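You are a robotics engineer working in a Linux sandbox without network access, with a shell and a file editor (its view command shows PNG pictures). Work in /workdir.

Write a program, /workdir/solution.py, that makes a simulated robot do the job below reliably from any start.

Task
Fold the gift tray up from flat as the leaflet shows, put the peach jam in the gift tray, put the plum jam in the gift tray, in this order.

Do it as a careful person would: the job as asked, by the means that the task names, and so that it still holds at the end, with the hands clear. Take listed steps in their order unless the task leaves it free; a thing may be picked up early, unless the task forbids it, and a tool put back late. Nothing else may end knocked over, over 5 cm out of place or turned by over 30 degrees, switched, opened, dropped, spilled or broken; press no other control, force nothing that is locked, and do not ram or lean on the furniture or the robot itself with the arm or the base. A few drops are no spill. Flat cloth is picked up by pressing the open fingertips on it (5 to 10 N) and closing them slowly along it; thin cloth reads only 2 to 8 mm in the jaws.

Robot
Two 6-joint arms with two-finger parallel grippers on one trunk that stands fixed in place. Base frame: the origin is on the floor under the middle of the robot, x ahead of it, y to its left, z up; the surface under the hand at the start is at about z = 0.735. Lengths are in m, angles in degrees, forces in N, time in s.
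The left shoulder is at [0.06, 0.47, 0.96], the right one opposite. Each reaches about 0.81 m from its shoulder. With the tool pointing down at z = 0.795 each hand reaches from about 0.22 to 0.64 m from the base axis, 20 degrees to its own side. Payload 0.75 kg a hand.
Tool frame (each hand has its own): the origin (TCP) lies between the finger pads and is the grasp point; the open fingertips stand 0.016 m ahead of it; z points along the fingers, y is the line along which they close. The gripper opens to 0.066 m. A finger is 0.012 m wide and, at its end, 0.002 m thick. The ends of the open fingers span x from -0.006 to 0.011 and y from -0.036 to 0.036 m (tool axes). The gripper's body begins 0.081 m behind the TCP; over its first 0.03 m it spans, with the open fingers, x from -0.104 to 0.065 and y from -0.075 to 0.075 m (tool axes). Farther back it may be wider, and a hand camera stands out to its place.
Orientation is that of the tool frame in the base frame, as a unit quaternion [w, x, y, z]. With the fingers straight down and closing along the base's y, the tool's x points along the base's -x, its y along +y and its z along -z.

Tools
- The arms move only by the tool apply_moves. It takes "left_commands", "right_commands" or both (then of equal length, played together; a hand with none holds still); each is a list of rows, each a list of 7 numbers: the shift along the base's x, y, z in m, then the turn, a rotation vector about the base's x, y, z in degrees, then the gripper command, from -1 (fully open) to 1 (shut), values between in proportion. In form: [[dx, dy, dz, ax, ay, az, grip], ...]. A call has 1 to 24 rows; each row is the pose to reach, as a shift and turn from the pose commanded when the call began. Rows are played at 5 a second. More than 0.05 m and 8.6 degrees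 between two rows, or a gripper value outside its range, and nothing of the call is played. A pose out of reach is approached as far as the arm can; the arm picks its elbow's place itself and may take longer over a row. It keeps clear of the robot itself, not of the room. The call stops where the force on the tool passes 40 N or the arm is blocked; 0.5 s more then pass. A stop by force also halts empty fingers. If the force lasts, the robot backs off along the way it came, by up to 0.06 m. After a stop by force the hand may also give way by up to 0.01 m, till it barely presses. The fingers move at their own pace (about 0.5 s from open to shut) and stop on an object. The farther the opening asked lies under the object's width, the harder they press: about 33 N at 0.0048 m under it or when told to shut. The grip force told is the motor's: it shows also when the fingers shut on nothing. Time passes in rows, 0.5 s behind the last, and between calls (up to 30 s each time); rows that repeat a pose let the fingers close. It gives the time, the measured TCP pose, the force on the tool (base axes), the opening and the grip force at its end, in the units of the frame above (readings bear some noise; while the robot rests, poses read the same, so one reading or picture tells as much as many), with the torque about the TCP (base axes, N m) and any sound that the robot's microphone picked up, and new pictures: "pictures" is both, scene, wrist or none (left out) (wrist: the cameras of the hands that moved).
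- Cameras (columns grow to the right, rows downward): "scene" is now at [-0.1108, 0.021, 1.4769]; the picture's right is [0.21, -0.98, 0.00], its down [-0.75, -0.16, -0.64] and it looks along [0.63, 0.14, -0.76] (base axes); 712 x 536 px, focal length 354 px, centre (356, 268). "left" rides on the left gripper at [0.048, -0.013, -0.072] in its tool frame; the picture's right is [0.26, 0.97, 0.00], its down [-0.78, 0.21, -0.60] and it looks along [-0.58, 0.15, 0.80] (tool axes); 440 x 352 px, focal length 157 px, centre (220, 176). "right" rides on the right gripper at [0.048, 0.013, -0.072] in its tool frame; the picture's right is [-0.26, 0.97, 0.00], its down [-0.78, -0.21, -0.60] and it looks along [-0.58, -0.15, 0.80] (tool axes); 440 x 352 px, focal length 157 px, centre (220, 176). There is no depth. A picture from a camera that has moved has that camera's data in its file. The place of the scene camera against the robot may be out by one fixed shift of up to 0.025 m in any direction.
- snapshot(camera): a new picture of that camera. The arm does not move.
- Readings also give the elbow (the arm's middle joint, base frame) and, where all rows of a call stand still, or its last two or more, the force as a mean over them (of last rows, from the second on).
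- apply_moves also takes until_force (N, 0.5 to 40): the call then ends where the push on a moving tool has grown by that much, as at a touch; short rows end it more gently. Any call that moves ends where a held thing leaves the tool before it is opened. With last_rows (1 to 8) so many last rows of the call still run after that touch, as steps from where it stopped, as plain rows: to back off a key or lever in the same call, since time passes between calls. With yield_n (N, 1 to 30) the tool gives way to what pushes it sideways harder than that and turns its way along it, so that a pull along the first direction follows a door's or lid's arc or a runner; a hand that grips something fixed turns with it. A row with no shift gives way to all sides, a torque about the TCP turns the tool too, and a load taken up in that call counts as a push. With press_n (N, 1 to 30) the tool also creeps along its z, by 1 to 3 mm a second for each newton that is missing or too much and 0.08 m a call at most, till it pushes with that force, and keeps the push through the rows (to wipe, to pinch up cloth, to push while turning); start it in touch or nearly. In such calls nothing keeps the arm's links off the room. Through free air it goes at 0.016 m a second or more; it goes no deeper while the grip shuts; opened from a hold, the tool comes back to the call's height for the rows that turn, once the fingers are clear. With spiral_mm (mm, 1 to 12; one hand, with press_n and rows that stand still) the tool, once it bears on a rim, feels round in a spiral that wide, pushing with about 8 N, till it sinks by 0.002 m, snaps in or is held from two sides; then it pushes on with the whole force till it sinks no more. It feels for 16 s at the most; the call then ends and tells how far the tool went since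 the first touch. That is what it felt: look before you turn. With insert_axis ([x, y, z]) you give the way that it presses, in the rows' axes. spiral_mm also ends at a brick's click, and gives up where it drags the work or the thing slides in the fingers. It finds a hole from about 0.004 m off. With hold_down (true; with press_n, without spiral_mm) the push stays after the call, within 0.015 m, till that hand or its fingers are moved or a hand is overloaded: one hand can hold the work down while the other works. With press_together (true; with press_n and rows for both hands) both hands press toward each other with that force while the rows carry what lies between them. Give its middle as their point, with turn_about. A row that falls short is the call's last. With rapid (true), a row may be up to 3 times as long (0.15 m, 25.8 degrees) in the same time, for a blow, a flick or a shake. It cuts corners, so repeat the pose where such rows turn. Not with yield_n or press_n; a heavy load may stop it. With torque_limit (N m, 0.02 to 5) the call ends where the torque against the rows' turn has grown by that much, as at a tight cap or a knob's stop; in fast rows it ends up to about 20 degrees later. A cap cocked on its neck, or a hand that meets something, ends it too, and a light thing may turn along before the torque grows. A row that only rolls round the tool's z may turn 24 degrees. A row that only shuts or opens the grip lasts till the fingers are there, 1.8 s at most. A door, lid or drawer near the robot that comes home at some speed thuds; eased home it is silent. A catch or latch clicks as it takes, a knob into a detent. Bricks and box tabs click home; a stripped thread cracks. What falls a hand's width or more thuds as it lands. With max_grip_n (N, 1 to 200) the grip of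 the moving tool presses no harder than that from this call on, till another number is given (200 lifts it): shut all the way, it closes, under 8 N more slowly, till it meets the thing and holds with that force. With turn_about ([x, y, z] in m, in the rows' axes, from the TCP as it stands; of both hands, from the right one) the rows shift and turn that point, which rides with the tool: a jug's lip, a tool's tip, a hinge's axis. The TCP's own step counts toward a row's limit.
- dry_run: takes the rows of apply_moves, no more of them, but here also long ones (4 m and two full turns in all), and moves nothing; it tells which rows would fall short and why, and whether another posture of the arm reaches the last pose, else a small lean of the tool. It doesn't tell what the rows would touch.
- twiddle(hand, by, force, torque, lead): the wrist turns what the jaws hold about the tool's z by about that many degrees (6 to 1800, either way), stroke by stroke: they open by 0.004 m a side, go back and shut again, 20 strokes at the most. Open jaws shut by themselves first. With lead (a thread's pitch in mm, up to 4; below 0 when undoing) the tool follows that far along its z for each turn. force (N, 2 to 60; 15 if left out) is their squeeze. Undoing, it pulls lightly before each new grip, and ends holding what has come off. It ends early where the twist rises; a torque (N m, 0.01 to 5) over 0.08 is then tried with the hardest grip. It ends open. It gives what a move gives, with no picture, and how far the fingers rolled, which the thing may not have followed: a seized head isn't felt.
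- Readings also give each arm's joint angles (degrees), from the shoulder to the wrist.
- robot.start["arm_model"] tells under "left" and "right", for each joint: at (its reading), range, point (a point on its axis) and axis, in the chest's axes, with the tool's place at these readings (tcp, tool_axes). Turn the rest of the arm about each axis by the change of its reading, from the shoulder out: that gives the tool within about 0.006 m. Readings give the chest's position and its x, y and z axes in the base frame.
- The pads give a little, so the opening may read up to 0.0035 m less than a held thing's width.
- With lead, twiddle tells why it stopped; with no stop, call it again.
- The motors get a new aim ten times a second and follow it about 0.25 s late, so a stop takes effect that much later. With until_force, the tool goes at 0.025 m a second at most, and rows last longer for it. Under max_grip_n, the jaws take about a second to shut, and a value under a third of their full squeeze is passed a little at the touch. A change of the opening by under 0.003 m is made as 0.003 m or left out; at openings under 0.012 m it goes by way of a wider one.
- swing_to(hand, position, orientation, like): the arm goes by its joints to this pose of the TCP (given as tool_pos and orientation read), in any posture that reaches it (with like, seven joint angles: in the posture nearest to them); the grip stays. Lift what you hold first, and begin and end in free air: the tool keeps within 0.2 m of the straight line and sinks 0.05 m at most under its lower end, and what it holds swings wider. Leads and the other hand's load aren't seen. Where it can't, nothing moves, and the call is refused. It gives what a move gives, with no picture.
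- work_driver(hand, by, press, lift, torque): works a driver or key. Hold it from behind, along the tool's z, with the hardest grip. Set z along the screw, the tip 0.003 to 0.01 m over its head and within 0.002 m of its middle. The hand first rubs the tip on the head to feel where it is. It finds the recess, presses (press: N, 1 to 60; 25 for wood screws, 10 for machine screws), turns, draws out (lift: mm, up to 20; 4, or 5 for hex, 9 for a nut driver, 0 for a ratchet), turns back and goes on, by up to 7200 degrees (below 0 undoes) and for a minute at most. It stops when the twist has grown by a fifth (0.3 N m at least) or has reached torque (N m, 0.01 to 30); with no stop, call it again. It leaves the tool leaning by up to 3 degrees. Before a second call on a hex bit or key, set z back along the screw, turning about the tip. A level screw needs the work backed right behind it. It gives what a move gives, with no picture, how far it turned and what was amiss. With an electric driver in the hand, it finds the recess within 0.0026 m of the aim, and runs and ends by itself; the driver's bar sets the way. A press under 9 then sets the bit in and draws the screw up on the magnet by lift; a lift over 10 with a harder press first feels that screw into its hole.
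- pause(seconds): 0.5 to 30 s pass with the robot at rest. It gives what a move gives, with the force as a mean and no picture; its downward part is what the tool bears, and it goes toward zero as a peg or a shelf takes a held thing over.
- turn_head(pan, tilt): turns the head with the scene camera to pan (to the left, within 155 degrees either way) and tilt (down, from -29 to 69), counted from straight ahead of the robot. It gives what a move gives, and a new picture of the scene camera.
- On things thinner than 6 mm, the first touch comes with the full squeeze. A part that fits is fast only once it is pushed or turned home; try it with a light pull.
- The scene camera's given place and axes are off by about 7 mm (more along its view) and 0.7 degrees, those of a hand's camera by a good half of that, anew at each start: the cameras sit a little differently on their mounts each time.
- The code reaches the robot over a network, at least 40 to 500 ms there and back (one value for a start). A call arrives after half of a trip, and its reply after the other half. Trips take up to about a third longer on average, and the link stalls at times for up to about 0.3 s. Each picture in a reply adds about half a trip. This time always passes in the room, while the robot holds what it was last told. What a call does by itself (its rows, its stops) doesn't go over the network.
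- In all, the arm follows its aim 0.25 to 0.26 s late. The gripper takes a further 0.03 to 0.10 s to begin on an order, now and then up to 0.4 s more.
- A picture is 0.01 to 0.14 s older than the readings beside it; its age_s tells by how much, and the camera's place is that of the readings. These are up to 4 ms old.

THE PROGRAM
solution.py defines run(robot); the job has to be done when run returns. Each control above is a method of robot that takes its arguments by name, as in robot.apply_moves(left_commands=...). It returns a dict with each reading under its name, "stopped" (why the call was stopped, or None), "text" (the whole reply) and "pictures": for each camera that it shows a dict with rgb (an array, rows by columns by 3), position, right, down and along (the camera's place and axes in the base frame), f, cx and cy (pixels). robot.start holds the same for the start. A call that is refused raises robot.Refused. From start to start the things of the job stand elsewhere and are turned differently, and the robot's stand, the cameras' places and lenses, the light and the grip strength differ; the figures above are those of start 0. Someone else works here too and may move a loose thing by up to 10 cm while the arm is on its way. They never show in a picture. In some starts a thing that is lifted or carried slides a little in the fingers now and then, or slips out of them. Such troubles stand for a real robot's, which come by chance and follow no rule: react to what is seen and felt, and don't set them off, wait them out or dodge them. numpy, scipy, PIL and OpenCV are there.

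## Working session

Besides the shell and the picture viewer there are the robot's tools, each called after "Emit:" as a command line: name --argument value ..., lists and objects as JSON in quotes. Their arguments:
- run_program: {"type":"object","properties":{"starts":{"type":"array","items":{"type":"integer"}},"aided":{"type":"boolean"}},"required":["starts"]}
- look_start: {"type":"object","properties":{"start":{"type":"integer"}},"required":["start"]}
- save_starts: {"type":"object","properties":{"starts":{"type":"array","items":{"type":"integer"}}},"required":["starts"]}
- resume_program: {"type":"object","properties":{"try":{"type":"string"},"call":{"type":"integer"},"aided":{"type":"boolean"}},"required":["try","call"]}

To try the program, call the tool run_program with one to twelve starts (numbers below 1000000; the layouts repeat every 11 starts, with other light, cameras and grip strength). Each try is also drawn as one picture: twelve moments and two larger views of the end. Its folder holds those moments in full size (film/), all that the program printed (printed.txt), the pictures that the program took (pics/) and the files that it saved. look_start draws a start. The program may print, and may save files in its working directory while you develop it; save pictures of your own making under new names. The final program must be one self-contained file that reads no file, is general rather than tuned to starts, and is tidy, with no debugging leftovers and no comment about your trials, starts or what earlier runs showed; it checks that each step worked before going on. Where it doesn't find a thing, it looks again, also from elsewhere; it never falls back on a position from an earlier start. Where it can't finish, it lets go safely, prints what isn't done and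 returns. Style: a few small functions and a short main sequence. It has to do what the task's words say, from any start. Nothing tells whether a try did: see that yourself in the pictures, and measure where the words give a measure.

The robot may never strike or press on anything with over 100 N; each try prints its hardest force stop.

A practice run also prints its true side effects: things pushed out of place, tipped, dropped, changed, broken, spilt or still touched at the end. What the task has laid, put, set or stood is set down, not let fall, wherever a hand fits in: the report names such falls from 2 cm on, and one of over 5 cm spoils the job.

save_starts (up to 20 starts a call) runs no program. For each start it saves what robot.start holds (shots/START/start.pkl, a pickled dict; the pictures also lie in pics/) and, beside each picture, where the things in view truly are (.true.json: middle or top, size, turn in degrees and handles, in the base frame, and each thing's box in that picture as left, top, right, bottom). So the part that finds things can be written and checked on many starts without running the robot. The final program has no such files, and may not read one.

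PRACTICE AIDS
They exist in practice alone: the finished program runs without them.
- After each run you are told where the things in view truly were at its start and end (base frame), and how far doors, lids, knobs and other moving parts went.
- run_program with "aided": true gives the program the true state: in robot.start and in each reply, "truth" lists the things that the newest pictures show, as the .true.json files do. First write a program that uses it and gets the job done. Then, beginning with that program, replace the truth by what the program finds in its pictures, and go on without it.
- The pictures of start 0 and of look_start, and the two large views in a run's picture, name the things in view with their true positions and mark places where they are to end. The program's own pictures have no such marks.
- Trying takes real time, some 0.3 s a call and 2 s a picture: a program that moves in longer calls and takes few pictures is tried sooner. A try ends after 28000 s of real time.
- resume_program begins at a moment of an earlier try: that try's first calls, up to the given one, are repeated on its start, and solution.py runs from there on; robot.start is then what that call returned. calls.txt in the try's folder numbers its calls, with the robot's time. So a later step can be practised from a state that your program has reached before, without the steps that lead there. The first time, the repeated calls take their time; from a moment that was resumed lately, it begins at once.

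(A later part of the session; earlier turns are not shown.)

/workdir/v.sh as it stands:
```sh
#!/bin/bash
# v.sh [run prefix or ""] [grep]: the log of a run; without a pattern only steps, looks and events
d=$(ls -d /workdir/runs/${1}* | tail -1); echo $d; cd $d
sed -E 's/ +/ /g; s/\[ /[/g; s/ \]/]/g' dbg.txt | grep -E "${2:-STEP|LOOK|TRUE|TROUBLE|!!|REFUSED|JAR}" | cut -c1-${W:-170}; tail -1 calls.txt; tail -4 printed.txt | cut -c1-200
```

```bash
cd /workdir; sed -n '70,79p' runs/079_start4/calls.txt | cut -c1-200;  ./v.sh 079_start4 | awk '/STEP #151/{p=1} p' | cut -c1-150 | grep -v TRUE | head -60; ./v.sh 079_start5 "." | cut -c1-150 | head -60
```

```text
70 142.9 s apply_moves
71 144.6 s apply_moves
72 145.6 s apply_moves
73 146.8 s apply_moves
74 152.6 s apply_moves
75 154.3 s apply_moves
76 157.6 s apply_moves
77 159.6 s apply_moves
78 161.1 s apply_moves
79 161.4 s snapshot
STEP #151 shove_blank
 LOOK #156 slr pts 514 agr 0.97 (438 -30 -9) [3.4 -1.1 0.2] [-1.4 -1.8 -0.6]
 #157 !! stopped in row 6 (right hand): the force on the tool passed its limit at 40 N (the readings are from after the stop); the commanded pose is n
TROUBLE #159 shove_blank stopped in row 6 (right hand): the force on the tool passed its limit at 40 N (the readings are from after the stop); the com
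TROUBLE #159 fold_tray stopped in row 6 (right hand): the force on the tool passed its limit at 40 N (the readings are from after the stop); the comma
STEP #161 fold_tray
 LOOK #164 s pts 279 agr 0.95 (437 -30 -9) [3.4 -1.1 0.2] [-1.4 -1.8 -0.6]
STEP #164 shove_blank
 LOOK #169 slr pts 509 agr 0.97 (437 -30 -9) [3.4 -1.1 0.1] [-1.4 -1.9 -0.5]
 LOOK #177 slr pts 428 agr 0.97 (419 -69 7) [3.6 -1.3 0.2] [-1.2 -1.7 -0.8]
STEP #177 fold_wall right
 LOOK #182 srl pts 504 agr 0.98 (419 -69 7) [3.8 -1.5 0.4] [-1.4 -1.7 -0.7]
 LOOK #196 sr pts 314 agr 0.97 (421 -67 9) w-:22 [3.8 -1.6 0.4] [-1.5 -1.7 -0.8]
 LOOK #205 slr pts 504 agr 0.96 (422 -67 9) w-:89 e+-:-21 e--:-23 [3.7 -1.6 0.4] [-1.4 -1.7 -1.]
STEP #205 carry_tray
 LOOK #209 sr pts 332 agr 0.97 (423 -67 9) w-:89 e+-:-22 e--:-23 [3.7 -1.6 0.4] [-1.1 -1.8 -0.9]
 LOOK #216 sr pts 317 agr 0.97 (420 -74 0) w-:89 e+-:-22 e--:-23 [3.7 -1.6 0.4] [-1. -2. -0.8]
STEP #216 fold_wall left
 LOOK #221 slr pts 381 agr 0.97 (420 -74 -0) w-:89 e+-:-22 e--:-23 [3.6 -1.3 0.5] [-1. -1.9 -0.7]
 LOOK #236 sl pts 285 agr 0.97 (413 -95 -0) w+:28 w-:78 e+-:-22 e--:-23 [3.5 -1.1 0.4] [-1. -1.9 -0.7]
 LOOK #245 slr pts 432 agr 0.96 (414 -97 -2) w+:87 w-:78 e++:-17 e+-:-22 e-+:-16 e--:-23 [3.4 -1.2 0.1] [-0.7 -1.5 -1.1]
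STEP #245 carry_tray
 LOOK #249 sr pts 237 agr 0.96 (415 -97 -2) w+:87 w-:77 e++:-17 e+-:-22 e-+:-15 e--:-23 [3.4 -1.2 0.1] [-1.1 -1.2 -0.8]
 LOOK #256 sr pts 294 agr 0.92 (340 -99 -90) w+:87 w-:78 e++:-17 e+-:-22 e-+:-16 e--:-23 [3.4 -1.2 0.1] [-0.8 -2.1 -1.]
STEP #256 fold_ears right
 LOOK #261 srl pts 497 agr 0.95 (340 -97 -90) w+:87 w-:78 e++:-16 e+-:-22 e-+:-16 e--:-23 [3.3 -1.4 0.4] [-1.3 -2.1 -0.8]
 LOOK #275 slr pts 535 agr 0.97 (337 -100 -90) w+:81 w-:84 e++:81 e+-:83 e-+:-16 e--:-23 [3.7 -1.6 0.3] [-1.5 -1.9 -0.2]
STEP #275 fold_ears left
 LOOK #280 slr pts 505 agr 0.95 (338 -100 -91) w+:81 w-:84 e++:83 e+-:84 e-+:-16 e--:-23 [3.2 -1.2 0.1] [-1.1 -2.2 -0.4]
 LOOK #294 slr pts 509 agr 0.97 (338 -98 -91) w+:80 w-:82 e++:83 e+-:83 e-+:80 e--:80 [3. -1.2 0.5] [-1. -2.3 -0.6]
STEP #294 fold_end left
 LOOK #299 slr pts 500 agr 0.96 (338 -98 -91) w+:80 w-:81 e++:83 e+-:83 e-+:80 e--:80 [3. -1.3 0.7] [-0.8 -2.2 -0.8]
 LOOK #320 sl pts 304 agr 0.91 (339 -47 -90) w+:85 w-:90 e++:84 e+-:83 e-+:80 e--:79 o-:51 t-:20 [2.9 -1.2 1.] [-0.7 -2.2 -0.9]
 #327 !! heard: click, click
 LOOK #336 slr pts 340 agr 0.95 (339 -50 -91) w+:87 w-:89 e++:84 e+-:83 e-+:80 e--:79 o-:87 t-:86 i-:93 [2.9 -1. 0.6] [-0.6 -2.1 -1.1]
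STEP #336 fold_end right
 LOOK #341 srl pts 340 agr 0.96 (339 -49 -91) w+:87 w-:89 e++:83 e+-:83 e-+:79 e--:79 o-:87 t-:86 i-:93 [3. -1. 0.5] [-1.2 -2.1 -0.6]
 LOOK #356 sr pts 262 agr 0.92 (340 -48 -90) w+:87 w-:90 e++:84 e+-:83 e-+:79 e--:79 o+:52 t+:18 o-:87 t-:86 i-:93 [3. -1.1 0.4] [-1.2 -2. -0.5]
 #363 !! heard: click, click
 LOOK #372 slr pts 283 agr 0.96 (340 -47 -90) w+:88 w-:90 e++:84 e+-:83 e-+:79 e--:80 o+:88 t+:86 i+:94 o-:87 t-:86 i-:93 [3. -1. 0.4] [-1. -1.7 -0.6]
STEP #372 pack_jar peach
 JAR #375 peach scene [396 293 812] true [0.385, 0.29, 0.782] tilt 0
 JAR #375 plum scene [480 223 812] true [0.47, 0.22, 0.782] tilt 0
 LOOK #376 s pts 160 agr 0.94 (340 -48 -90) w+:88 w-:90 e++:84 e+-:83 e-+:80 e--:80 o+:88 t+:86 i+:93 o-:87 t-:86 i-:93 [3. -1. 0.4] [-1. -1.7 -0.6]
 JAR #378 peach left [393 286 811] true [0.385, 0.29, 0.782] tilt 0
 LOOK #383 sl pts 175 agr 0.96 (340 -48 -90) w+:88 w-:90 e++:84 e+-:83 e-+:80 e--:80 o+:88 t+:87 i+:93 o-:87 t-:86 i-:93 [3. -1.1 0.3] [-1.1 -1.7 -0.6
 JAR #390 peach scene [337 -82 812] true [0.331, -0.079, 0.773] tilt 0
 JAR #390 plum scene [481 223 812] true [0.47, 0.22, 0.782] tilt 0
 LOOK #391 s pts 157 agr 0.92 (340 -48 -90) w+:88 w-:90 e++:84 e+-:83 e-+:80 e--:80 o+:88 t+:87 i+:93 o-:87 t-:86 i-:93 [3. -1.1 0.3] [-1. -1.7 -0.6]
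STEP #391 pack_jar plum
 JAR #392 peach scene [337 -82 812] true [0.331, -0.079, 0.773] tilt 0
 JAR #392 plum scene [481 223 812] true [0.47, 0.22, 0.782] tilt 0
 LOOK #393 s pts 157 agr 0.91 (340 -48 -90) w+:88 w-:90 e++:84 e+-:83 e-+:80 e--:80 o+:88 t+:87 i+:93 o-:87 t-:86 i-:93 [3. -1.1 0.3] [-1. -1.7 -0.7]
 JAR #395 plum left [478 218 812] true [0.47, 0.22, 0.782] tilt 0
 LOOK #400 sl pts 169 agr 0.93 (340 -48 -90) w+:88 w-:90 e++:84 e+-:83 e-+:80 e--:80 o+:88 t+:88 i+:93 o-:87 t-:86 i-:93 [2.9 -1. 0.3] [-1. -1.7 -0.7]
 JAR #407 peach scene [335 -83 812] true [0.331, -0.079, 0.773] tilt 0
 JAR #407 plum scene [337 -7 812] true [0.332, -0.005, 0.773] tilt 0
 LOOK #408 s pts 155 agr 0.87 (340 -48 -90) w+:88 w-:90 e++:84 e+-:83 e-+:80 e--:80 o+:88 t+:88 i+:93 o-:87 t-:86 i-:93 [2.9 -1. 0.3] [-1. -1.7 -0.7]
408 841.9 s snapshot
Beginning anew: a long wall stays down
/workdir/runs/079_start5
STEP #2 fold_tray
 LOOK #4 s pts 276 agr 0.96 (457 -128 56) [0. 0. 0.] [0. 0. 0.]
 TRUE (441 -145 56) 
STEP #4 shove_blank
 #5 l approach [158 70 80] d [-1 0 1] F6 w65.9 | (441 -145 56) 
 #6 r approach [-158 -70 80] d [0 -1 2] F5 w65.9 | (441 -145 56) 
 LOOK #9 slr pts 521 agr 0.98 (442 -151 57) [2.9 0.9 3.8] [-2.1 -0.3 -0.8]
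 TRUE (441 -145 56) 
 #10 l shove_blank [50 95 2] d [0 0 1] F24 w0.0 | (441 -145 56) 
 #10 r shove_blank [-7 -246 2] d [1 0 0] F5 w0.0 | (441 -145 56) 
 #11 !! stopped in row 3 (left hand): the force on the tool passed its limit at 40 N (the readings are from after the stop); the commanded pose is now
 #13 l shove_blank [55 89 3] d [0 0 0] F11 w0.0 | (440 -141 55) 
 #13 r shove_blank [-12 -236 3] d [-1 0 -1] F3 w0.0 | (440 -141 55) 
TROUBLE #13 shove_blank stopped in row 3 (left hand): the force on the tool passed its limit at 40 N (the readings are from after the stop); the comma
TROUBLE #13 fold_tray stopped in row 3 (left hand): the force on the tool passed its limit at 40 N (the readings are from after the stop); the command
 #14 l let_go [42 103 78] d [-1 -1 4] F7 w0.0 | (440 -141 55) 
 #15 r let_go [-12 -236 83] d [2 -1 -2] F6 w0.0 | (440 -141 55) 
STEP #15 fold_tray
 #16 l park [-60 495 245] d [1 0 0] F8 w65.9 | (440 -141 55) 
 #17 r park [-60 -345 245] d [1 0 2] F6 w65.9 | (440 -141 55) 
 LOOK #18 s pts 277 agr 0.96 (441 -147 55) [2.9 0.9 3.8] [-2.1 -0.3 -0.7]
 TRUE (440 -141 55) 
STEP #18 shove_blank
 #19 l approach [158 70 80] d [-1 1 0] F6 w65.9 | (440 -141 55) 
 #20 r approach [-158 -70 80] d [0 -1 0] F5 w65.9 | (440 -141 55) 
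 LOOK #23 slr pts 534 agr 0.98 (440 -146 56) [3.1 1.1 3.7] [-2.3 -0.4 -0.5]
 TRUE (440 -141 55) 
 #24 l shove_blank [52 98 2] d [0 0 1] F17 w0.0 | (440 -141 55) 
 #24 r shove_blank [-11 -241 2] d [0 1 0] F9 w0.0 | (440 -141 55) 
 #26 l shove_blank [149 57 2] d [-4 7 6] F21 w0.0 | (410 -51 0) 
 #26 r shove_blank [-163 -43 2] d [0 1 0] F10 w0.0 | (410 -51 0) 
 #27 l shove_blank [156 63 80] d [-4 4 15] F7 w0.0 | (410 -51 0) 
 #27 r shove_blank [-170 -49 80] d [0 3 0] F6 w0.0 | (410 -51 0) 
 LOOK #32 slr pts 385 agr 0.96 (412 -53 0) [3.8 1. 2.] [-1.9 -0.2 0.7]
 TRUE (410 -51 0) 
STEP #32 shove_blank
 #33 l approach [158 70 80] d [0 1 -1] F5 w65.9 | (410 -51 0) 
 #34 r approach [-158 -70 80] d [2 0 0] F5 w65.9 | (410 -51 0) 
 LOOK #37 slr pts 489 agr 0.97 (411 -52 0) [4. 0.9 1.8] [-1.8 -0.4 0.7]
 TRUE (410 -51 0) 
 #38 l shove_blank [149 93 2] d [2 1 2] F19 w0.0 | (410 -51 0) 
 #38 r shove_blank [-167 -47 2] d [2 -2 0] F14 w0.0 | (410 -51 0) 
 #38 l shove_blank [149 93 2] d [2 1 2] F19 w0.0 | (410 -51 0) 
 #38 r shove_blank [-167 -47 2] d [2 -2 0] F14 w0.0 | (410 -51 0) 
TROUBLE #38 shove_blank a pose is out of reach
TROUBLE #38 fold_tray a pose is out of reach
 #39 l let_go [130 110 73] d [2 -2 4] F9 w0.0 | (410 -51 0) 
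 #40 r let_go [-167 -47 82] d [1 -1 -2] F7 w0.0 | (410 -51 0) 
STEP #40 fold_tray
 #41 l park [-60 495 245] d [2 0 1] F10 w65.9 | (410 -51 0) 
 #42 r park [-60 -345 245] d [1 0 0] F6 w65.9 | (410 -51 0) 
 LOOK #43 s pts 245 agr 0.95 (411 -52 0) [4. 1. 1.8] [-1.8 -0.4 0.6]
 TRUE (410 -51 0) 
STEP #43 shove_blank
 #44 l approach [158 70 80] d [-1 2 -5] F4 w65.9 | (410 -51 -0) 
 #45 r approach [-158 -70 80] d [-1 0 0] F4 w65.9 | (410 -51 -0) 
 LOOK #48 slr pts 489 agr 0.97 (411 -52 0) [4.1 0.9 1.7] [-1.7 -0.5 0.6]
 TRUE (410 -51 -0) 
 #49 l shove_blank [149 94 2] d [-1 1 2] F19 w0.0 | (410 -51 0) 
```

```bash
cd /workdir; ./v.sh 079_start6 | cut -c1-150 | sed -E 's/ \[[-0-9. ]+\] \[[-0-9. ]+\]$//' | awk '/STEP #/{n++} n<19' | tail -n +10
```

```text
STEP #18 fold_wall right
 LOOK #23 srl pts 560 agr 0.97 (426 -86 -1)
 TRUE (427 -94 -2) 
 #31 !! stopped in row 3 (left hand): the force on the tool passed its limit at 40 N (the readings are from after the stop); the commanded pose is now
TROUBLE #33 fold_wall stopped in row 3 (left hand): the force on the tool passed its limit at 40 N (the readings are from after the stop); the command
TROUBLE #33 fold_tray stopped in row 3 (left hand): the force on the tool passed its limit at 40 N (the readings are from after the stop); the command
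STEP #35 fold_tray
 LOOK #38 s pts 275 agr 0.95 (428 -84 0) w-:-2
 TRUE (429 -90 -1) 
STEP #38 fold_wall right
 LOOK #43 srl pts 570 agr 0.97 (427 -83 0)
 TRUE (429 -90 -1) 
 LOOK #55 sr pts 354 agr 0.97 (428 -72 1)
 TRUE (430 -79 -0) 
 LOOK #65 sr pts 352 agr 0.96 (429 -66 1)
 TRUE (431 -73 -1) 
 LOOK #75 sr pts 352 agr 0.97 (430 -59 0)
 TRUE (432 -66 -1) 
 LOOK #85 sr pts 354 agr 0.96 (432 -49 -0)
 TRUE (434 -56 -1) 
 LOOK #95 sr pts 348 agr 0.96 (434 -39 -1)
 TRUE (437 -46 -2) 
TROUBLE #95 fold_wall a long wall stays down
TROUBLE #95 fold_tray a long wall stays down
STEP #97 fold_tray
 LOOK #100 s pts 277 agr 0.95 (434 -39 -1)
 TRUE (437 -46 -2) 
STEP #100 shove_blank
 LOOK #105 slr pts 491 agr 0.96 (434 -39 -1)
 TRUE (437 -46 -2) 
 LOOK #113 slr pts 488 agr 0.97 (434 -39 -1)
 TRUE (436 -46 -2) 
STEP #113 shove_blank
 LOOK #118 slr pts 510 agr 0.96 (434 -39 -1)
 TRUE (436 -46 -2) 
 LOOK #126 slr pts 484 agr 0.96 (432 -58 7)
 TRUE (434 -66 5) 
STEP #126 shove_blank
 LOOK #131 slr pts 500 agr 0.97 (433 -59 6)
 TRUE (434 -66 5) 
 LOOK #139 slr pts 395 agr 0.96 (413 -75 -4)
 TRUE (415 -81 -5) 
STEP #139 fold_wall right
 LOOK #144 srl pts 532 agr 0.97 (413 -75 -4)
 TRUE (415 -81 -5) 
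 LOOK #156 sr pts 327 agr 0.97 (415 -66 -4)
 TRUE (417 -72 -5) 
 LOOK #166 sr pts 349 agr 0.96 (419 -57 -6)
 TRUE (422 -63 -7) 
 LOOK #176 sr pts 354 agr 0.96 (423 -46 -6)
 TRUE (425 -52 -7) 
 LOOK #186 sr pts 353 agr 0.96 (425 -35 -7)
 TRUE (428 -41 -7) 
 LOOK #196 sr pts 344 agr 0.96 (427 -24 -6)
 TRUE (429 -31 -7) 
TROUBLE #196 fold_wall a long wall stays down
TROUBLE #196 fold_tray a long wall stays down
STEP #198 fold_tray
 LOOK #201 s pts 277 agr 0.95 (427 -24 -6)
 TRUE (429 -31 -7) 
STEP #201 shove_blank
 LOOK #206 slr pts 506 agr 0.96 (426 -24 -6)
 TRUE (429 -31 -7) 
 LOOK #214 slr pts 452 agr 0.98 (427 -24 -6)
 TRUE (429 -31 -7) 
STEP #214 shove_blank
 LOOK #219 slr pts 523 agr 0.96 (427 -24 -6)
 TRUE (429 -31 -7) 
 LOOK #227 slr pts 495 agr 0.97 (431 -48 7)
 TRUE (433 -54 7) 
STEP #227 shove_blank
 LOOK #232 slr pts 518 agr 0.97 (431 -48 7)
 TRUE (433 -54 7) 
 LOOK #240 slr pts 388 agr 0.96 (414 -62 2)
 TRUE (416 -69 1) 
STEP #240 fold_wall right
 LOOK #246 srl pts 532 agr 0.98 (414 -63 2)
 TRUE (416 -69 1) 
 LOOK #261 sr pts 332 agr 0.97 (418 -57 4) w-:29
 TRUE (420 -63 3) w-:29
 LOOK #270 slr pts 526 agr 0.95 (419 -58 5) w-:89 e+-:-12 e--:-23
 TRUE (421 -64 4) w-:89 e+-:-22 e--:-22
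STEP #270 carry_tray
 LOOK #274 sr pts 342 agr 0.96 (420 -58 4) w-:89 e+-:-22 e--:-23
 TRUE (421 -64 4) w-:89 e+-:-22 e--:-22
 LOOK #281 sr pts 323 agr 0.96 (418 -73 0) w-:89 e+-:-22 e--:-23
 TRUE (419 -79 -1) w-:89 e+-:-22 e--:-22
STEP #281 fold_wall left
 LOOK #286 slr pts 405 agr 0.97 (417 -73 -0) w-:89 e+-:-22 e--:-23
 TRUE (419 -79 -1) w-:89 e+-:-22 e--:-22
 LOOK #301 sl pts 286 agr 0.97 (411 -92 -1) w+:28 w-:76 e+-:-22 e--:-23
 TRUE (413 -99 -2) w+:29 w-:76 e+-:-22 e--:-22
 #303 !! stopped in row 24 (right hand): the force on the tool passed its limit at 40 N (the readings are from after the stop); the commanded pose is 
TROUBLE #305 fold_wall stopped in row 24 (right hand): the force on the tool passed its limit at 40 N (the readings are from after the stop); the comm
TROUBLE #305 fold_tray stopped in row 24 (right hand): the force on the tool passed its limit at 40 N (the readings are from after the stop); the comm
STEP #307 fold_tray
 LOOK #310 s pts 168 agr 0.94 (413 -96 -3) w+:85 w-:75 e++:-12 e+-:-22 e-+:-12 e--:-23
 TRUE (414 -103 -4) w+:76 w-:76 e+-:-22 e--:-22
```

```bash
cd /workdir; ./v.sh 079_start7 | cut -c1-150 | sed -E 's/ \[[-0-9. ]+\] \[[-0-9. ]+\]$//' | grep -B7 -A3 TROUBLE | head -60
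```

```text
 TRUE (420 -40 -18) 
 LOOK #17 slr pts 450 agr 0.97 (425 -63 -5)
 TRUE (424 -60 -5) 
STEP #17 fold_wall right
 LOOK #22 srl pts 492 agr 0.98 (423 -61 -5)
 TRUE (424 -60 -5) 
 #29 !! stopped in row 3 (left hand): the force on the tool passed its limit at 40 N (the readings are from after the stop); the commanded pose is now
TROUBLE #31 fold_wall stopped in row 3 (left hand): the force on the tool passed its limit at 40 N (the readings are from after the stop); the command
TROUBLE #31 fold_tray stopped in row 3 (left hand): the force on the tool passed its limit at 40 N (the readings are from after the stop); the command
STEP #33 fold_tray
 LOOK #36 s pts 264 agr 0.96 (426 -51 -6) w-:2
 TRUE (427 -50 -6) 
--
 LOOK #183 slr pts 463 agr 0.97 (323 -98 -91) w+:78 w-:81 e++:85 e+-:83 e-+:80 e--:77
 TRUE (323 -97 -91) w+:78 w-:81 e++:83 e+-:81 e-+:82 e--:79
STEP #183 fold_end left
 LOOK #188 slr pts 478 agr 0.96 (323 -98 -91) w+:78 w-:81 e++:85 e+-:83 e-+:80 e--:77
 TRUE (323 -97 -91) w+:78 w-:81 e++:83 e+-:81 e-+:82 e--:79
 LOOK #209 sl pts 301 agr 0.91 (324 -53 -91) w+:85 w-:90 e++:85 e+-:83 e-+:81 e--:77 o-:30 t-:28 i-:12
 TRUE (323 -52 -91) w+:85 w-:90 e++:83 e+-:81 e-+:82 e--:83 o-:29 t-:39
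TROUBLE #209 fold_end an end flap stays down
TROUBLE #209 fold_tray an end flap stays down
STEP #211 fold_tray
 LOOK #214 s pts 243 agr 0.95 (323 -53 -91) w+:84 w-:90 e++:85 e+-:83 e-+:81 e--:77 o-:30 t-:28 i-:12
 TRUE (323 -52 -91) w+:85 w-:89 e++:83 e+-:81 e-+:82 e--:81 o-:29 t-:39
```

```bash
cd /workdir; ./v.sh 079_start6 "." | cut -c1-130 | awk '/STEP #18 /{p=1} /LOOK #65/{exit} p' | grep -v TRUE;  ./v.sh 079_start6 "." | cut -c1-130 | awk '/STEP #139 /{p=1} /LOOK #156/{exit} p' | grep -v TRUE;  ./v.sh 079_start6 "." | cut -c1-130 | awk '/STEP #240 /{p=1} /LOOK #261/{exit} p' | grep -v TRUE; ./v.sh 079_start7 "." | cut -c1-130 | awk '/STEP #17 /{p=1} /TROUBLE #31/{exit} p' | grep -v TRUE
```

```text
STEP #18 fold_wall right
 #19 r approach [-15 -96 81] d [0 1 1] F4 w59.4 | (427 -94 -2) 
 #20 l approach [-15 8 89] d [0 2 -2] F5 w0.0 | (427 -94 -2) 
 LOOK #23 srl pts 560 agr 0.97 (426 -86 -1) [-1.1 2.1 -0.] [4.3 -0.4 2.9]
 #24 l pin_floor [-15 8 26] d [0 1 -2] F5 w0.0 | (427 -94 -2) 
 #25 l pin_floor [-15 8 4] d [0 0 0] F21 w0.0 | (428 -94 -2) 
 #26 r pry_wall [-15 -87 31] d [1 1 0] F4 w59.4 hold [4 -6 19] | (428 -94 -2) 
 #27 r pry_wall [-15 -87 16] d [-1 0 -1] F3 w59.4 hold [4 -6 19] | (428 -94 -2) 
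 #28 r pry_wall [-15 -87 8] d [-1 -1 -3] F6 w59.4 hold [4 -6 19] | (428 -94 -2) 
 #29 r pry_wall [-15 -87 8] d [-1 -8 -6] F11 w28.6 hold [3 -4 20] | (428 -93 -2) 
 #30 r pry_wall [-15 -96 5] d [0 -1 -4] F18 w22.4 hold [2 -2 22] | (428 -93 -2) 
 #31 !! stopped in row 3 (left hand): the force on the tool passed its limit at 40 N (the readings are from after the stop); the c
 #33 r pry_wall [-13 -98 4] d [-1 0 -2] F4 w0.0 | (429 -90 -1) 
TROUBLE #33 fold_wall stopped in row 3 (left hand): the force on the tool passed its limit at 40 N (the readings are from after th
TROUBLE #33 fold_tray stopped in row 3 (left hand): the force on the tool passed its limit at 40 N (the readings are from after th
 #34 l let_go [-20 26 82] d [1 0 5] F7 w0.0 | (429 -90 -1) 
 #35 r let_go [-13 -106 84] d [1 0 0] F6 w0.0 | (429 -90 -1) 
STEP #35 fold_tray
 #36 l park [-76 505 245] d [1 0 0] F6 w65.5 | (429 -90 -1) 
 #37 r park [-59 -335 245] d [1 0 -1] F6 w65.5 | (429 -90 -1) 
 LOOK #38 s pts 275 agr 0.95 (428 -84 0) w-:-2 [-1.1 2.1 -0.] [4.3 -0.4 2.9]
STEP #38 fold_wall right
 #39 r approach [-15 -96 81] d [1 1 0] F4 w59.4 | (429 -90 -1) 
 #40 l approach [-15 8 89] d [-1 0 0] F5 w0.0 | (429 -90 -1) 
 LOOK #43 srl pts 570 agr 0.97 (427 -83 0) [-1.1 1.9 -0.] [4.2 -0.5 2.9]
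 #44 l pin_floor [-15 8 26] d [-3 -1 0] F5 w0.0 | (429 -90 -1) 
 #45 l pin_floor [-15 8 4] d [-2 -2 0] F28 w0.0 | (430 -91 -1) 
 #46 r pry_wall [-15 -87 31] d [0 1 0] F4 w59.4 hold [10 -16 19] | (430 -91 -1) 
 #47 r pry_wall [-15 -87 16] d [-1 0 0] F5 w59.4 hold [9 -16 20] | (430 -91 -1) 
 #48 r pry_wall [-15 -87 8] d [-2 -1 -3] F11 w59.4 hold [9 -15 19] | (430 -91 -1) 
 #49 r pry_wall [-15 -87 8] d [-2 -8 -6] F13 w30.2 hold [5 -9 21] | (430 -90 -1) 
 #50 r pry_wall [-15 -95 5] d [0 -2 -4] F13 w22.1 hold [3 -5 22] | (430 -89 -1) 
 #51 r pry_wall [-15 -91 25] d [5 2 7] F7 w0.0 hold [0 0 0] | (430 -79 -0) 
 #52 r pry_wall [-15 -131 35] d [1 -11 -1] F7 w65.8 hold [0 1 -1] | (430 -79 -0) 
 #53 r pry_wall [-15 -107 75] d [4 -11 2] F7 w59.9 hold [-1 1 1] | (430 -79 -0) 
 LOOK #55 sr pts 354 agr 0.97 (428 -72 1) [-1.2 2. 0.] [4.2 -0.4 3.]
 #56 r pry_wall [-15 -87 31] d [-1 -12 -2] F6 w59.9 hold [1 0 1] | (430 -79 0) 
 #57 r pry_wall [-15 -87 16] d [-2 -10 -2] F8 w59.9 hold [0 0 1] | (430 -79 0) 
 #58 r pry_wall [-15 -87 8] d [-2 -11 -4] F12 w59.6 hold [0 0 0] | (430 -79 0) 
 #59 r pry_wall [-15 -87 8] d [0 -13 -7] F5 w0.0 hold [0 1 1] | (431 -71 -1) 
 #60 r pry_wall [-15 -110 2] d [0 8 -1] F12 w0.0 hold [1 1 0] | (431 -72 -1) 
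 #61 r pry_wall [-15 -106 22] d [3 3 6] F6 w0.0 hold [0 0 1] | (431 -73 -1) 
 #62 r pry_wall [-15 -146 32] d [4 -8 0] F11 w65.5 hold [0 1 1] | (431 -73 -1) 
 #63 r pry_wall [-15 -107 75] d [1 -8 1] F7 w59.4 hold [0 0 0] | (431 -73 -1) 
STEP #139 fold_wall right
 #140 r approach [-15 -96 81] d [1 4 1] F4 w60.2 | (415 -81 -5) 
 #141 l approach [-15 8 89] d [-1 0 0] F4 w0.0 | (415 -81 -5) 
 LOOK #144 srl pts 532 agr 0.97 (413 -75 -4) [-0.9 2. -0.5] [4.2 -0.5 3.4]
 #145 l pin_floor [-15 8 26] d [0 -1 1] F5 w0.0 | (415 -81 -5) 
 #146 l pin_floor [-15 8 4] d [-1 -1 0] F21 w0.0 | (415 -81 -5) 
 #147 r pry_wall [-15 -87 31] d [-1 7 0] F4 w60.2 hold [1 -1 20] | (415 -81 -5) 
 #148 r pry_wall [-15 -87 16] d [-2 5 0] F4 w60.2 hold [0 -2 20] | (415 -81 -5) 
 #149 r pry_wall [-15 -87 8] d [-3 3 -2] F11 w60.2 hold [2 -3 19] | (415 -81 -5) 
 #150 r pry_wall [-15 -87 8] d [-2 -5 -5] F16 w34.7 hold [3 -2 21] | (415 -80 -5) 
 #151 r pry_wall [-15 -93 6] d [-1 1 -3] F23 w30.5 hold [0 -1 23] | (415 -80 -4) 
 #152 r pry_wall [-15 -89 26] d [3 5 7] F8 w0.0 hold [-2 0 2] | (417 -72 -5) 
 #153 r pry_wall [-15 -129 36] d [1 -7 0] F10 w65.5 hold [-1 1 0] | (417 -72 -5) 
 #154 r pry_wall [-15 -107 75] d [0 -9 -1] F8 w59.4 hold [0 0 1] | (417 -72 -5) 
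STEP #240 fold_wall right
 #241 r approach [-15 -96 81] d [4 7 3] F4 w59.4 | (416 -69 1) 
 #243 l approach [-15 8 89] d [-2 -2 0] F5 w0.0 | (416 -69 1) 
 LOOK #246 srl pts 532 agr 0.98 (414 -63 2) [-0.9 2. -0.5] [4.1 -0.5 3.5]
 #247 l pin_floor [-15 8 26] d [-3 -1 0] F3 w0.0 | (416 -69 1) 
 #248 l pin_floor [-15 8 4] d [-2 -1 0] F28 w0.0 | (417 -70 1) 
 #249 r pry_wall [-15 -87 31] d [1 7 2] F4 w59.4 hold [9 -16 19] | (417 -70 1) 
 #250 r pry_wall [-15 -87 16] d [-1 5 0] F4 w59.4 hold [7 -15 20] | (417 -70 1) 
 #251 r pry_wall [-15 -87 8] d [-1 4 -2] F10 w59.4 hold [7 -13 18] | (417 -70 1) 
 #252 r pry_wall [-15 -87 8] d [0 -3 -4] F13 w40.0 hold [-1 0 20] | (417 -69 1) 
 #253 r pry_wall [-15 -90 6] d [2 0 -2] F20 w34.2 hold [0 0 22] | (417 -67 1) 
 #254 r pry_wall [-15 -87 26] d [5 -3 -6] F17 w25.2 hold [0 5 26] | (419 -64 2) w-:20
 #255 r pry_wall [-15 -85 30] d [6 -1 -1] F19 w22.1 hold [-1 5 26] | (420 -63 3) w-:30
 #256 r pry_wall [-15 -82 35] d [6 11 14] F13 w4.2 hold [-1 2 26] | (420 -63 3) w-:64
 #257 r pry_wall [-15 -68 50] d [3 19 13] F6 w0.0 hold [0 4 25] | (420 -63 3) w-:29
 #258 r pry_wall [-15 -108 60] d [2 5 -1] F11 w66.1 hold [0 3 25] | (420 -63 3) w-:29
 #259 r pry_wall [-15 -107 75] d [2 4 0] F12 w59.9 hold [0 3 25] | (420 -63 3) w-:29
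STEP #17 fold_wall right
 #18 r approach [-15 -96 81] d [1 1 2] F5 w59.5 | (424 -60 -5) 
 #19 l approach [-15 8 89] d [1 0 0] F4 w0.0 | (424 -60 -5) 
 LOOK #22 srl pts 492 agr 0.98 (423 -61 -5) [-1.4 -0.9 -1.] [-1.7 0.5 1.6]
 #23 l pin_floor [-15 8 26] d [0 1 -2] F4 w0.0 | (424 -60 -5) 
 #24 l pin_floor [-15 8 4] d [2 0 1] F20 w0.0 | (424 -61 -5) 
 #25 r pry_wall [-15 -87 31] d [-1 -1 0] F6 w59.5 hold [1 -1 20] | (424 -61 -5) 
 #26 r pry_wall [-15 -87 16] d [-2 -2 0] F5 w59.5 hold [1 -2 20] | (424 -61 -5) 
 #27 r pry_wall [-15 -87 8] d [-2 -2 -2] F12 w59.5 hold [2 -3 19] | (424 -61 -5) 
 #28 r pry_wall [-15 -87 8] d [-1 -7 -5] F16 w33.6 hold [2 -2 21] | (424 -61 -5) 
 #29 !! stopped in row 3 (left hand): the force on the tool passed its limit at 40 N (the readings are from after the stop); the c
 #31 r pry_wall [-15 -96 3] d [1 -3 -1] F10 w4.2 | (425 -52 -5) 
```

```bash
cd /workdir; ./v.sh 079_start6 "." | cut -c1-175 | sed -E 's/ \[[-0-9. ]+\] \[[-0-9. ]+\]$//; s/ hold \[[-0-9 ]+\]//' | awk '/STEP #.* fold_end/{p=1;n++} n==3{exit} p' | head -90
```

```text
STEP #374 fold_end left
 #375 l approach [-194 -12 92] d [2 1 2] F5 w66.1 | (336 -97 -91) w+:71 w-:81 e++:83 e+-:80 e-+:78 e--:82
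 #376 r approach [30 -62 90] d [-1 0 0] F6 w40.3 | (336 -97 -91) w+:71 w-:81 e++:83 e+-:80 e-+:78 e--:82
 LOOK #379 slr pts 494 agr 0.96 (335 -93 -91) w+:71 w-:81 e++:82 e+-:82 e-+:80 e--:81
 TRUE (336 -97 -91) w+:71 w-:81 e++:83 e+-:80 e-+:78 e--:82
 #380 r grip_wall [30 62 25] d [0 0 0] F4 w40.3 | (336 -97 -91) w+:71 w-:81 e++:83 e+-:80 e-+:78 e--:82
 #381 r grip_wall [30 56 25] d [-2 0 2] F8 w2.0 | (335 -96 -92) w+:88 w-:81 e++:83 e+-:80 e-+:78 e--:82
 #382 r release_wall [30 56 25] d [-2 0 2] F8 w33.9 | (335 -96 -92) w+:77 w-:81 e++:83 e+-:80 e-+:78 e--:82
 #383 r release_wall [30 56 90] d [-3 3 2] F6 w33.9 | (335 -96 -92) w+:77 w-:81 e++:83 e+-:80 e-+:78 e--:82
 #384 r grip_wall [30 -62 25] d [1 -1 0] F3 w39.8 | (335 -96 -92) w+:77 w-:81 e++:83 e+-:80 e-+:78 e--:82
 #385 r grip_wall [30 -57 25] d [-2 4 1] F7 w1.7 | (338 -96 -91) w+:76 w-:89 e++:83 e+-:80 e-+:78 e--:82
 #386 r slide_tray [30 -57 25] d [-2 4 1] F13 w1.7 | (339 -96 -91) w+:76 w-:89 e++:83 e+-:80 e-+:78 e--:82
 #387 r raise_flap [30 -57 55] d [-3 3 0] F7 w1.7 | (338 -97 -92) w+:76 w-:78 e++:83 e+-:80 e-+:78 e--:82
 #388 l raise_flap [-192 -12 21] d [1 0 -1] F9 w66.1 | (338 -97 -92) w+:76 w-:77 e++:83 e+-:80 e-+:78 e--:82
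 #389 l raise_flap [-167 -12 27] d [-1 0 0] F6 w66.1 | (338 -96 -92) w+:76 w-:77 e++:83 e+-:80 e-+:78 e--:82
 #390 r raise_flap [30 -57 25] d [-2 2 1] F17 w1.7 | (336 -97 -92) w+:76 w-:90 e++:83 e+-:80 e-+:78 e--:82 o-:7 t-:4 i-:3
 #391 l raise_flap [-61 -12 99] d [-2 1 -2] F14 w66.1 | (336 -97 -92) w+:74 w-:90 e++:83 e+-:80 e-+:88 e--:89 o-:87 t-:7 i-:6
 #393 l raise_flap [-43 -12 91] d [-3 0 -2] F15 w52.6 | (336 -97 -92) w+:74 w-:90 e++:83 e+-:80 e-+:94 e--:90 o-:91 t-:38 i-:12
 #395 l raise_flap [-134 -12 139] d [-1 0 2] F12 w66.1 | (336 -97 -92) w+:74 w-:90 e++:83 e+-:80 e-+:79 e--:87 o-:50 t-:19
 #396 l fold_end [-237 -1 98] d [0 0 1] F11 w59.9 | (336 -97 -92) w+:74 w-:90 e++:83 e+-:80 e-+:79 e--:87 o-:50 t-:19
 #397 r slide_tray [30 -57 25] d [-2 3 1] F10 w1.7 | (338 -54 -92) w+:74 w-:90 e++:83 e+-:80 e-+:79 e--:86 o-:50 t-:19
 #398 r slide_tray [30 -57 25] d [-3 2 1] F16 w1.7 | (338 -54 -91) w+:74 w-:90 e++:83 e+-:80 e-+:79 e--:86 o-:50 t-:19
 LOOK #400 sl pts 298 agr 0.93 (337 -48 -90) w+:75 w-:90 e++:83 e+-:82 e-+:80 e--:81 o-:50 t-:19
 TRUE (338 -54 -91) w+:74 w-:90 e++:83 e+-:80 e-+:79 e--:86 o-:50 t-:19
 #401 l roll_flap [-186 0 63] d [0 0 1] F4 w59.9 | (338 -54 -91) w+:74 w-:90 e++:83 e+-:80 e-+:79 e--:86 o-:50 t-:19
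 #402 l roll_flap [-82 0 15] d [6 2 11] F18 w36.4 | (337 -54 -91) w+:74 w-:90 e++:83 e+-:80 e-+:91 e--:90 o-:90 t-:35 i-:105
 #403 l roll_flap [-95 0 15] d [12 1 12] F16 w24.1 | (337 -53 -91) w+:75 w-:90 e++:83 e+-:80 e-+:90 e--:90 o-:90 t-:38 i-:118
 #404 l seat_tabs [-90 0 26] d [6 -1 3] F19 w21.6 | (336 -53 -91) w+:76 w-:90 e++:83 e+-:80 e-+:89 e--:90 o-:89 t-:41 i-:112
 #405 l seat_tabs [-90 0 26] d [5 -1 3] F17 w21.0 | (336 -52 -90) w+:77 w-:90 e++:83 e+-:80 e-+:89 e--:90 o-:89 t-:41 i-:113
 #406 l seat_tabs [-90 0 26] d [5 -1 4] F11 w22.1 | (336 -52 -90) w+:78 w-:90 e++:83 e+-:80 e-+:89 e--:90 o-:89 t-:42 i-:111
 #407 l seat_tabs [-90 0 12] d [5 -1 5] F13 w21.3 | (336 -52 -90) w+:79 w-:90 e++:83 e+-:80 e-+:89 e--:90 o-:90 t-:49 i-:113
 #408 l seat_tabs [-90 0 12] d [4 -3 -2] F8 w24.4 | (336 -52 -90) w+:80 w-:90 e++:83 e+-:80 e-+:89 e--:90 o-:90 t-:50 i-:114
 #409 !! stopped in row 2 (left hand): the held thing left the tool; the commanded pose is now the measured one
 #412 l seat_tabs [-90 0 26] d [1 -2 -1] F16 w17.1 | (336 -51 -90) w+:81 w-:92 e++:83 e+-:80 e-+:90 e--:90 o-:90 t-:48 i-:118
 #413 l seat_tabs [-90 0 26] d [-1 0 -1] F2 w8.7 | (336 -52 -91) w+:81 w-:92 e++:83 e+-:80 e-+:90 e--:90 o-:91 t-:56 i-:123
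 #414 l seat_tabs [-90 0 26] d [-1 0 -1] F2 w8.4 | (337 -52 -91) w+:81 w-:92 e++:83 e+-:80 e-+:90 e--:90 o-:90 t-:58 i-:121
 #415 l seat_tabs [-90 0 12] d [0 1 9] F25 w8.4 | (336 -52 -91) w+:81 w-:92 e++:83 e+-:80 e-+:90 e--:90 o-:90 t-:60 i-:120
 #416 l seat_tabs [-90 0 12] d [-3 -2 -6] F5 w24.4 | (336 -53 -91) w+:82 w-:90 e++:83 e+-:80 e-+:90 e--:90 o-:90 t-:54 i-:118
 #417 l press_ridge [-88 0 64] d [0 0 0] F5 w0.0 | (336 -53 -91) w+:76 w-:90 e++:83 e+-:80 e-+:79 e--:86 o-:47 t-:34 i-:81
 #418 l press_ridge [-88 0 81] d [-1 0 -1] F6 w0.0 | (336 -53 -91) w+:76 w-:90 e++:83 e+-:80 e-+:79 e--:86 o-:47 t-:31 i-:72
 #419 l fold_end [-152 -12 98] d [1 1 1] F11 w40.0 | (336 -53 -91) w+:76 w-:90 e++:83 e+-:80 e-+:79 e--:86 o-:47 t-:31 i-:72
 #420 r release_wall [31 -58 25] d [-2 0 -1] F5 w33.9 | (336 -53 -91) w+:76 w-:89 e++:83 e+-:80 e-+:79 e--:86 o-:47 t-:31 i-:72
 #421 r release_wall [31 -58 90] d [-4 2 1] F6 w33.9 | (336 -53 -91) w+:76 w-:89 e++:83 e+-:80 e-+:79 e--:86 o-:47 t-:31 i-:72
 LOOK #424 slr pts 432 agr 0.95 (336 -49 -91) w+:76 w-:89 e++:82 e+-:82 e-+:80 e--:81 o-:46 t-:62 i-:35
 TRUE (336 -53 -91) w+:76 w-:89 e++:83 e+-:80 e-+:79 e--:86 o-:47 t-:31 i-:72
STEP #424 fold_end left
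 #425 l approach [-194 -12 92] d [0 0 1] F5 w66.1 | (336 -53 -91) w+:76 w-:89 e++:83 e+-:80 e-+:79 e--:86 o-:47 t-:31 i-:72
 #426 r approach [30 -62 90] d [-1 0 0] F4 w39.8 | (336 -53 -91) w+:76 w-:89 e++:83 e+-:80 e-+:79 e--:86 o-:47 t-:31 i-:72
 LOOK #429 slr pts 374 agr 0.96 (336 -49 -91) w+:77 w-:89 e++:82 e+-:82 e-+:80 e--:81 o-:46 t-:63 i-:36
 TRUE (336 -53 -91) w+:76 w-:89 e++:83 e+-:80 e-+:79 e--:86 o-:47 t-:31 i-:72
 #430 r grip_wall [30 61 25] d [0 0 -1] F4 w39.8 | (336 -53 -91) w+:76 w-:89 e++:83 e+-:80 e-+:79 e--:86 o-:47 t-:31 i-:72
 #431 r grip_wall [30 56 25] d [-2 -1 2] F12 w2.0 | (334 -52 -92) w+:89 w-:89 e++:83 e+-:80 e-+:79 e--:85 o-:47 t-:31 i-:72
 #432 r release_wall [30 56 25] d [-2 -1 2] F9 w33.9 | (334 -52 -92) w+:77 w-:89 e++:83 e+-:80 e-+:79 e--:85 o-:47 t-:31 i-:72
 #433 r release_wall [30 56 90] d [-3 2 3] F6 w33.9 | (334 -52 -92) w+:77 w-:89 e++:83 e+-:80 e-+:79 e--:85 o-:47 t-:31 i-:72
 #434 r grip_wall [30 -62 25] d [0 -2 0] F5 w39.8 | (334 -52 -92) w+:77 w-:89 e++:83 e+-:80 e-+:79 e--:85 o-:47 t-:31 i-:72
 #435 r grip_wall [30 -56 25] d [-4 3 2] F6 w2.0 | (339 -51 -91) w+:76 w-:89 e++:83 e+-:80 e-+:79 e--:85 o-:47 t-:31 i-:72
 #436 l fold_end [-194 0 98] d [0 0 -1] F7 w59.9 | (339 -51 -91) w+:76 w-:89 e++:83 e+-:80 e-+:79 e--:86 o-:47 t-:31 i-:72
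 #437 r slide_tray [30 -56 25] d [-4 3 2] F18 w2.0 | (339 -52 -91) w+:76 w-:90 e++:83 e+-:80 e-+:79 e--:86 o-:47 t-:31 i-:72
 LOOK #439 sl pts 273 agr 0.96 (338 -46 -91) w+:77 w-:89 e++:82 e+-:82 e-+:80 e--:81 o-:46 t-:63 i-:36
 TRUE (339 -52 -91) w+:76 w-:90 e++:83 e+-:80 e-+:79 e--:86 o-:47 t-:31 i-:72
 #440 l roll_flap [-174 0 63] d [-1 -2 -1] F4 w59.9 | (338 -52 -91) w+:76 w-:89 e++:83 e+-:80 e-+:79 e--:86 o-:47 t-:31 i-:72
 #441 l roll_flap [-82 0 15] d [14 2 29] F35 w47.3 | (339 -53 -92) w+:78 w-:89 e++:83 e+-:80 e-+:79 e--:133 o-:92 t-:7 i-:105
 #442 l roll_flap [-95 0 15] d [20 2 31] F23 w37.8 | (338 -53 -92) w+:79 w-:90 e++:83 e+-:80 e-+:79 e--:121 o-:91 i-:117
 #443 l seat_tabs [-90 0 26] d [9 2 23] F12 w24.1 | (338 -53 -92) w+:79 w-:91 e++:83 e+-:80 e-+:79 e--:117 o-:91 t-:-3 i-:121
 #444 l seat_tabs [-90 0 26] d [4 5 21] F13 w12.6 | (339 -54 -93) w+:78 w-:90 e++:83 e+-:80 e-+:79 e--:91 o-:90 t-:27 i-:125
 #445 l seat_tabs [-90 0 26] d [4 5 21] F9 w12.9 | (339 -55 -93) w+:79 w-:90 e++:83 e+-:80 e-+:79 e--:90 o-:90 t-:28 i-:124
 #446 l seat_tabs [-90 0 12] d [4 1 3] F11 w14.6 | (339 -54 -93) w+:80 w-:90 e++:83 e+-:80 e-+:79 e--:90 o-:90 t-:48 i-:124
 #447 l seat_tabs [-90 0 12] d [1 -1 -4] F3 w24.9 | (339 -54 -92) w+:81 w-:90 e++:83 e+-:80 e-+:79 e--:90 o-:90 t-:48 i-:122
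 #448 l seat_tabs [-90 0 26] d [3 -3 -1] F17 w18.2 | (338 -52 -91) w+:81 w-:92 e++:83 e+-:80 e-+:79 e--:90 o-:90 t-:44 i-:122
 #449 l seat_tabs [-90 0 26] d [0 -1 0] F7 w9.0 | (338 -53 -92) w+:81 w-:92 e++:83 e+-:80 e-+:79 e--:90 o-:91 t-:54 i-:124
 #450 l seat_tabs [-90 0 26] d [0 -1 0] F6 w8.4 | (338 -53 -92) w+:81 w-:92 e++:83 e+-:80 e-+:79 e--:90 o-:90 t-:57 i-:122
 #451 l seat_tabs [-90 0 12] d [1 0 10] F28 w8.7 | (337 -53 -91) w+:81 w-:92 e++:83 e+-:80 e-+:79 e--:90 o-:90 t-:60 i-:120
 #452 l seat_tabs [-90 0 12] d [-3 -2 -7] F11 w24.6 | (337 -53 -91) w+:82 w-:91 e++:83 e+-:80 e-+:79 e--:90 o-:90 t-:53 i-:121
 #453 l press_ridge [-88 0 64] d [0 1 0] F4 w0.0 | (337 -53 -91) w+:76 w-:90 e++:83 e+-:80 e-+:79 e--:86 o-:48 t-:32 i-:84
 #454 l press_ridge [-88 0 81] d [-1 0 -1] F6 w0.0 | (337 -53 -91) w+:76 w-:90 e++:83 e+-:80 e-+:79 e--:86 o-:48 t-:29 i-:74
 #455 l fold_end [-152 -12 98] d [1 1 1] F11 w40.0 | (337 -53 -91) w+:76 w-:90 e++:83 e+-:80 e-+:79 e--:86 o-:48 t-:29 i-:74
 #456 r release_wall [33 -59 25] d [-3 2 1] F5 w33.9 | (337 -53 -91) w+:76 w-:89 e++:83 e+-:80 e-+:79 e--:86 o-:48 t-:29 i-:74
 #457 r release_wall [33 -59 90] d [-3 2 2] F6 w33.9 | (337 -53 -91) w+:76 w-:89 e++:83 e+-:80 e-+:79 e--:86 o-:48 t-:29 i-:74
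 LOOK #460 slr pts 439 agr 0.95 (337 -49 -91) w+:77 w-:89 e++:82 e+-:82 e-+:80 e--:81 o-:47 t-:61 i-:36
 TRUE (337 -53 -91) w+:76 w-:89 e++:83 e+-:80 e-+:79 e--:86 o-:48 t-:29 i-:74
```

```bash
cd /workdir; ./v.sh 079_start7 "." | cut -c1-175 | sed -E 's/ \[[-0-9. ]+\] \[[-0-9. ]+\]$//; s/ hold \[[-0-9 ]+\]//; s/w\+:.*e--:[0-9]+//' | awk '/STEP #.* fold_end/{p=1;n++} n==3{exit} p' | grep -E "raise_flap|LOOK|roll|seat|!!"
```

```text
 LOOK #188 slr pts 478 agr 0.96 (323 -98 -91) 
 #196 r raise_flap [30 -56 55] d [1 -1 -1] F9 w1.9 | (321 -99 -91) 
 #197 l raise_flap [-192 -12 21] d [0 1 1] F9 w65.6 | (322 -99 -91) 
 #198 l raise_flap [-167 -12 27] d [1 2 1] F6 w65.6 | (322 -98 -91) 
 #199 r raise_flap [30 -56 25] d [1 0 -1] F16 w1.9 | (323 -100 -91)  o-:6 t-:3 i-:2
 #200 l raise_flap [-61 -12 99] d [-3 2 -2] F13 w65.6 | (323 -100 -91)  o-:53 t-:62 i-:13
 #202 l raise_flap [-43 -12 91] d [0 1 0] F13 w51.8 | (323 -100 -91)  o-:70 t-:70 i-:9
 #204 l raise_flap [-134 -12 139] d [-1 2 4] F13 w65.6 | (323 -100 -91)  o-:36 t-:39
 LOOK #209 sl pts 301 agr 0.91 (324 -53 -91)  o-:30 t-:28 i-:12
 LOOK #214 s pts 243 agr 0.95 (323 -53 -91)  o-:30 t-:28 i-:12
 LOOK #219 slr pts 429 agr 0.93 (323 -53 -91)  o-:29 t-:29 i-:11
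 #228 r raise_flap [30 -57 55] d [1 0 0] F8 w1.9 | (321 -99 -91)  o-:27 t-:39
 #229 l raise_flap [-192 -12 21] d [-1 0 -1] F9 w65.6 | (322 -98 -90)  o-:27 t-:39
 #230 l raise_flap [-167 -12 27] d [1 1 1] F6 w65.6 | (322 -98 -90)  o-:39 t-:39
 #231 r raise_flap [30 -57 25] d [1 1 -1] F12 w1.9 | (323 -99 -91)  o-:41 t-:40
 #232 l raise_flap [-61 -12 99] d [-3 1 -4] F13 w65.9 | (323 -99 -91)  o-:64 t-:59 i-:4
 #234 l raise_flap [-43 -12 91] d [0 0 -3] F14 w51.8 | (323 -99 -91)  o-:79 t-:66 i-:6
 #236 l raise_flap [-134 -12 139] d [1 2 2] F13 w65.9 | (323 -99 -91)  o-:42 t-:39
 LOOK #241 sl pts 290 agr 0.92 (325 -48 -90)  o-:40 t-:33 i-:8
 #242 l roll_flap [-181 0 63] d [-1 0 0] F4 w59.8 | (324 -46 -90)  o-:41 t-:39
 #243 l roll_flap [-82 0 15] d [0 -1 -3] F12 w37.8 | (324 -47 -90)  o-:90 t-:98 i-:58
 #244 l roll_flap [-95 0 15] d [2 -1 -4] F22 w18.6 | (324 -47 -90)  o-:90 t-:76 i-:104
 #245 l seat_tabs [-90 0 26] d [0 1 0] F16 w17.6 | (324 -47 -90)  o-:90 t-:77 i-:102
 #246 l seat_tabs [-90 0 26] d [1 0 1] F15 w8.6 | (324 -47 -90)  o-:90 t-:77 i-:103
 #247 l seat_tabs [-90 0 26] d [1 0 1] F14 w8.6 | (324 -47 -90)  o-:90 t-:77 i-:103
 #248 !! heard: click, click
 #248 l seat_tabs [-90 0 12] d [1 1 13] F34 w8.6 | (324 -47 -90)  o-:90 t-:80 i-:100
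 #249 l seat_tabs [-90 0 12] d [-3 -1 -7] F8 w23.4 | (324 -47 -90)  o-:90 t-:80 i-:99
 LOOK #257 slr pts 348 agr 0.95 (324 -49 -90)  o-:88 t-:87 i-:92
```

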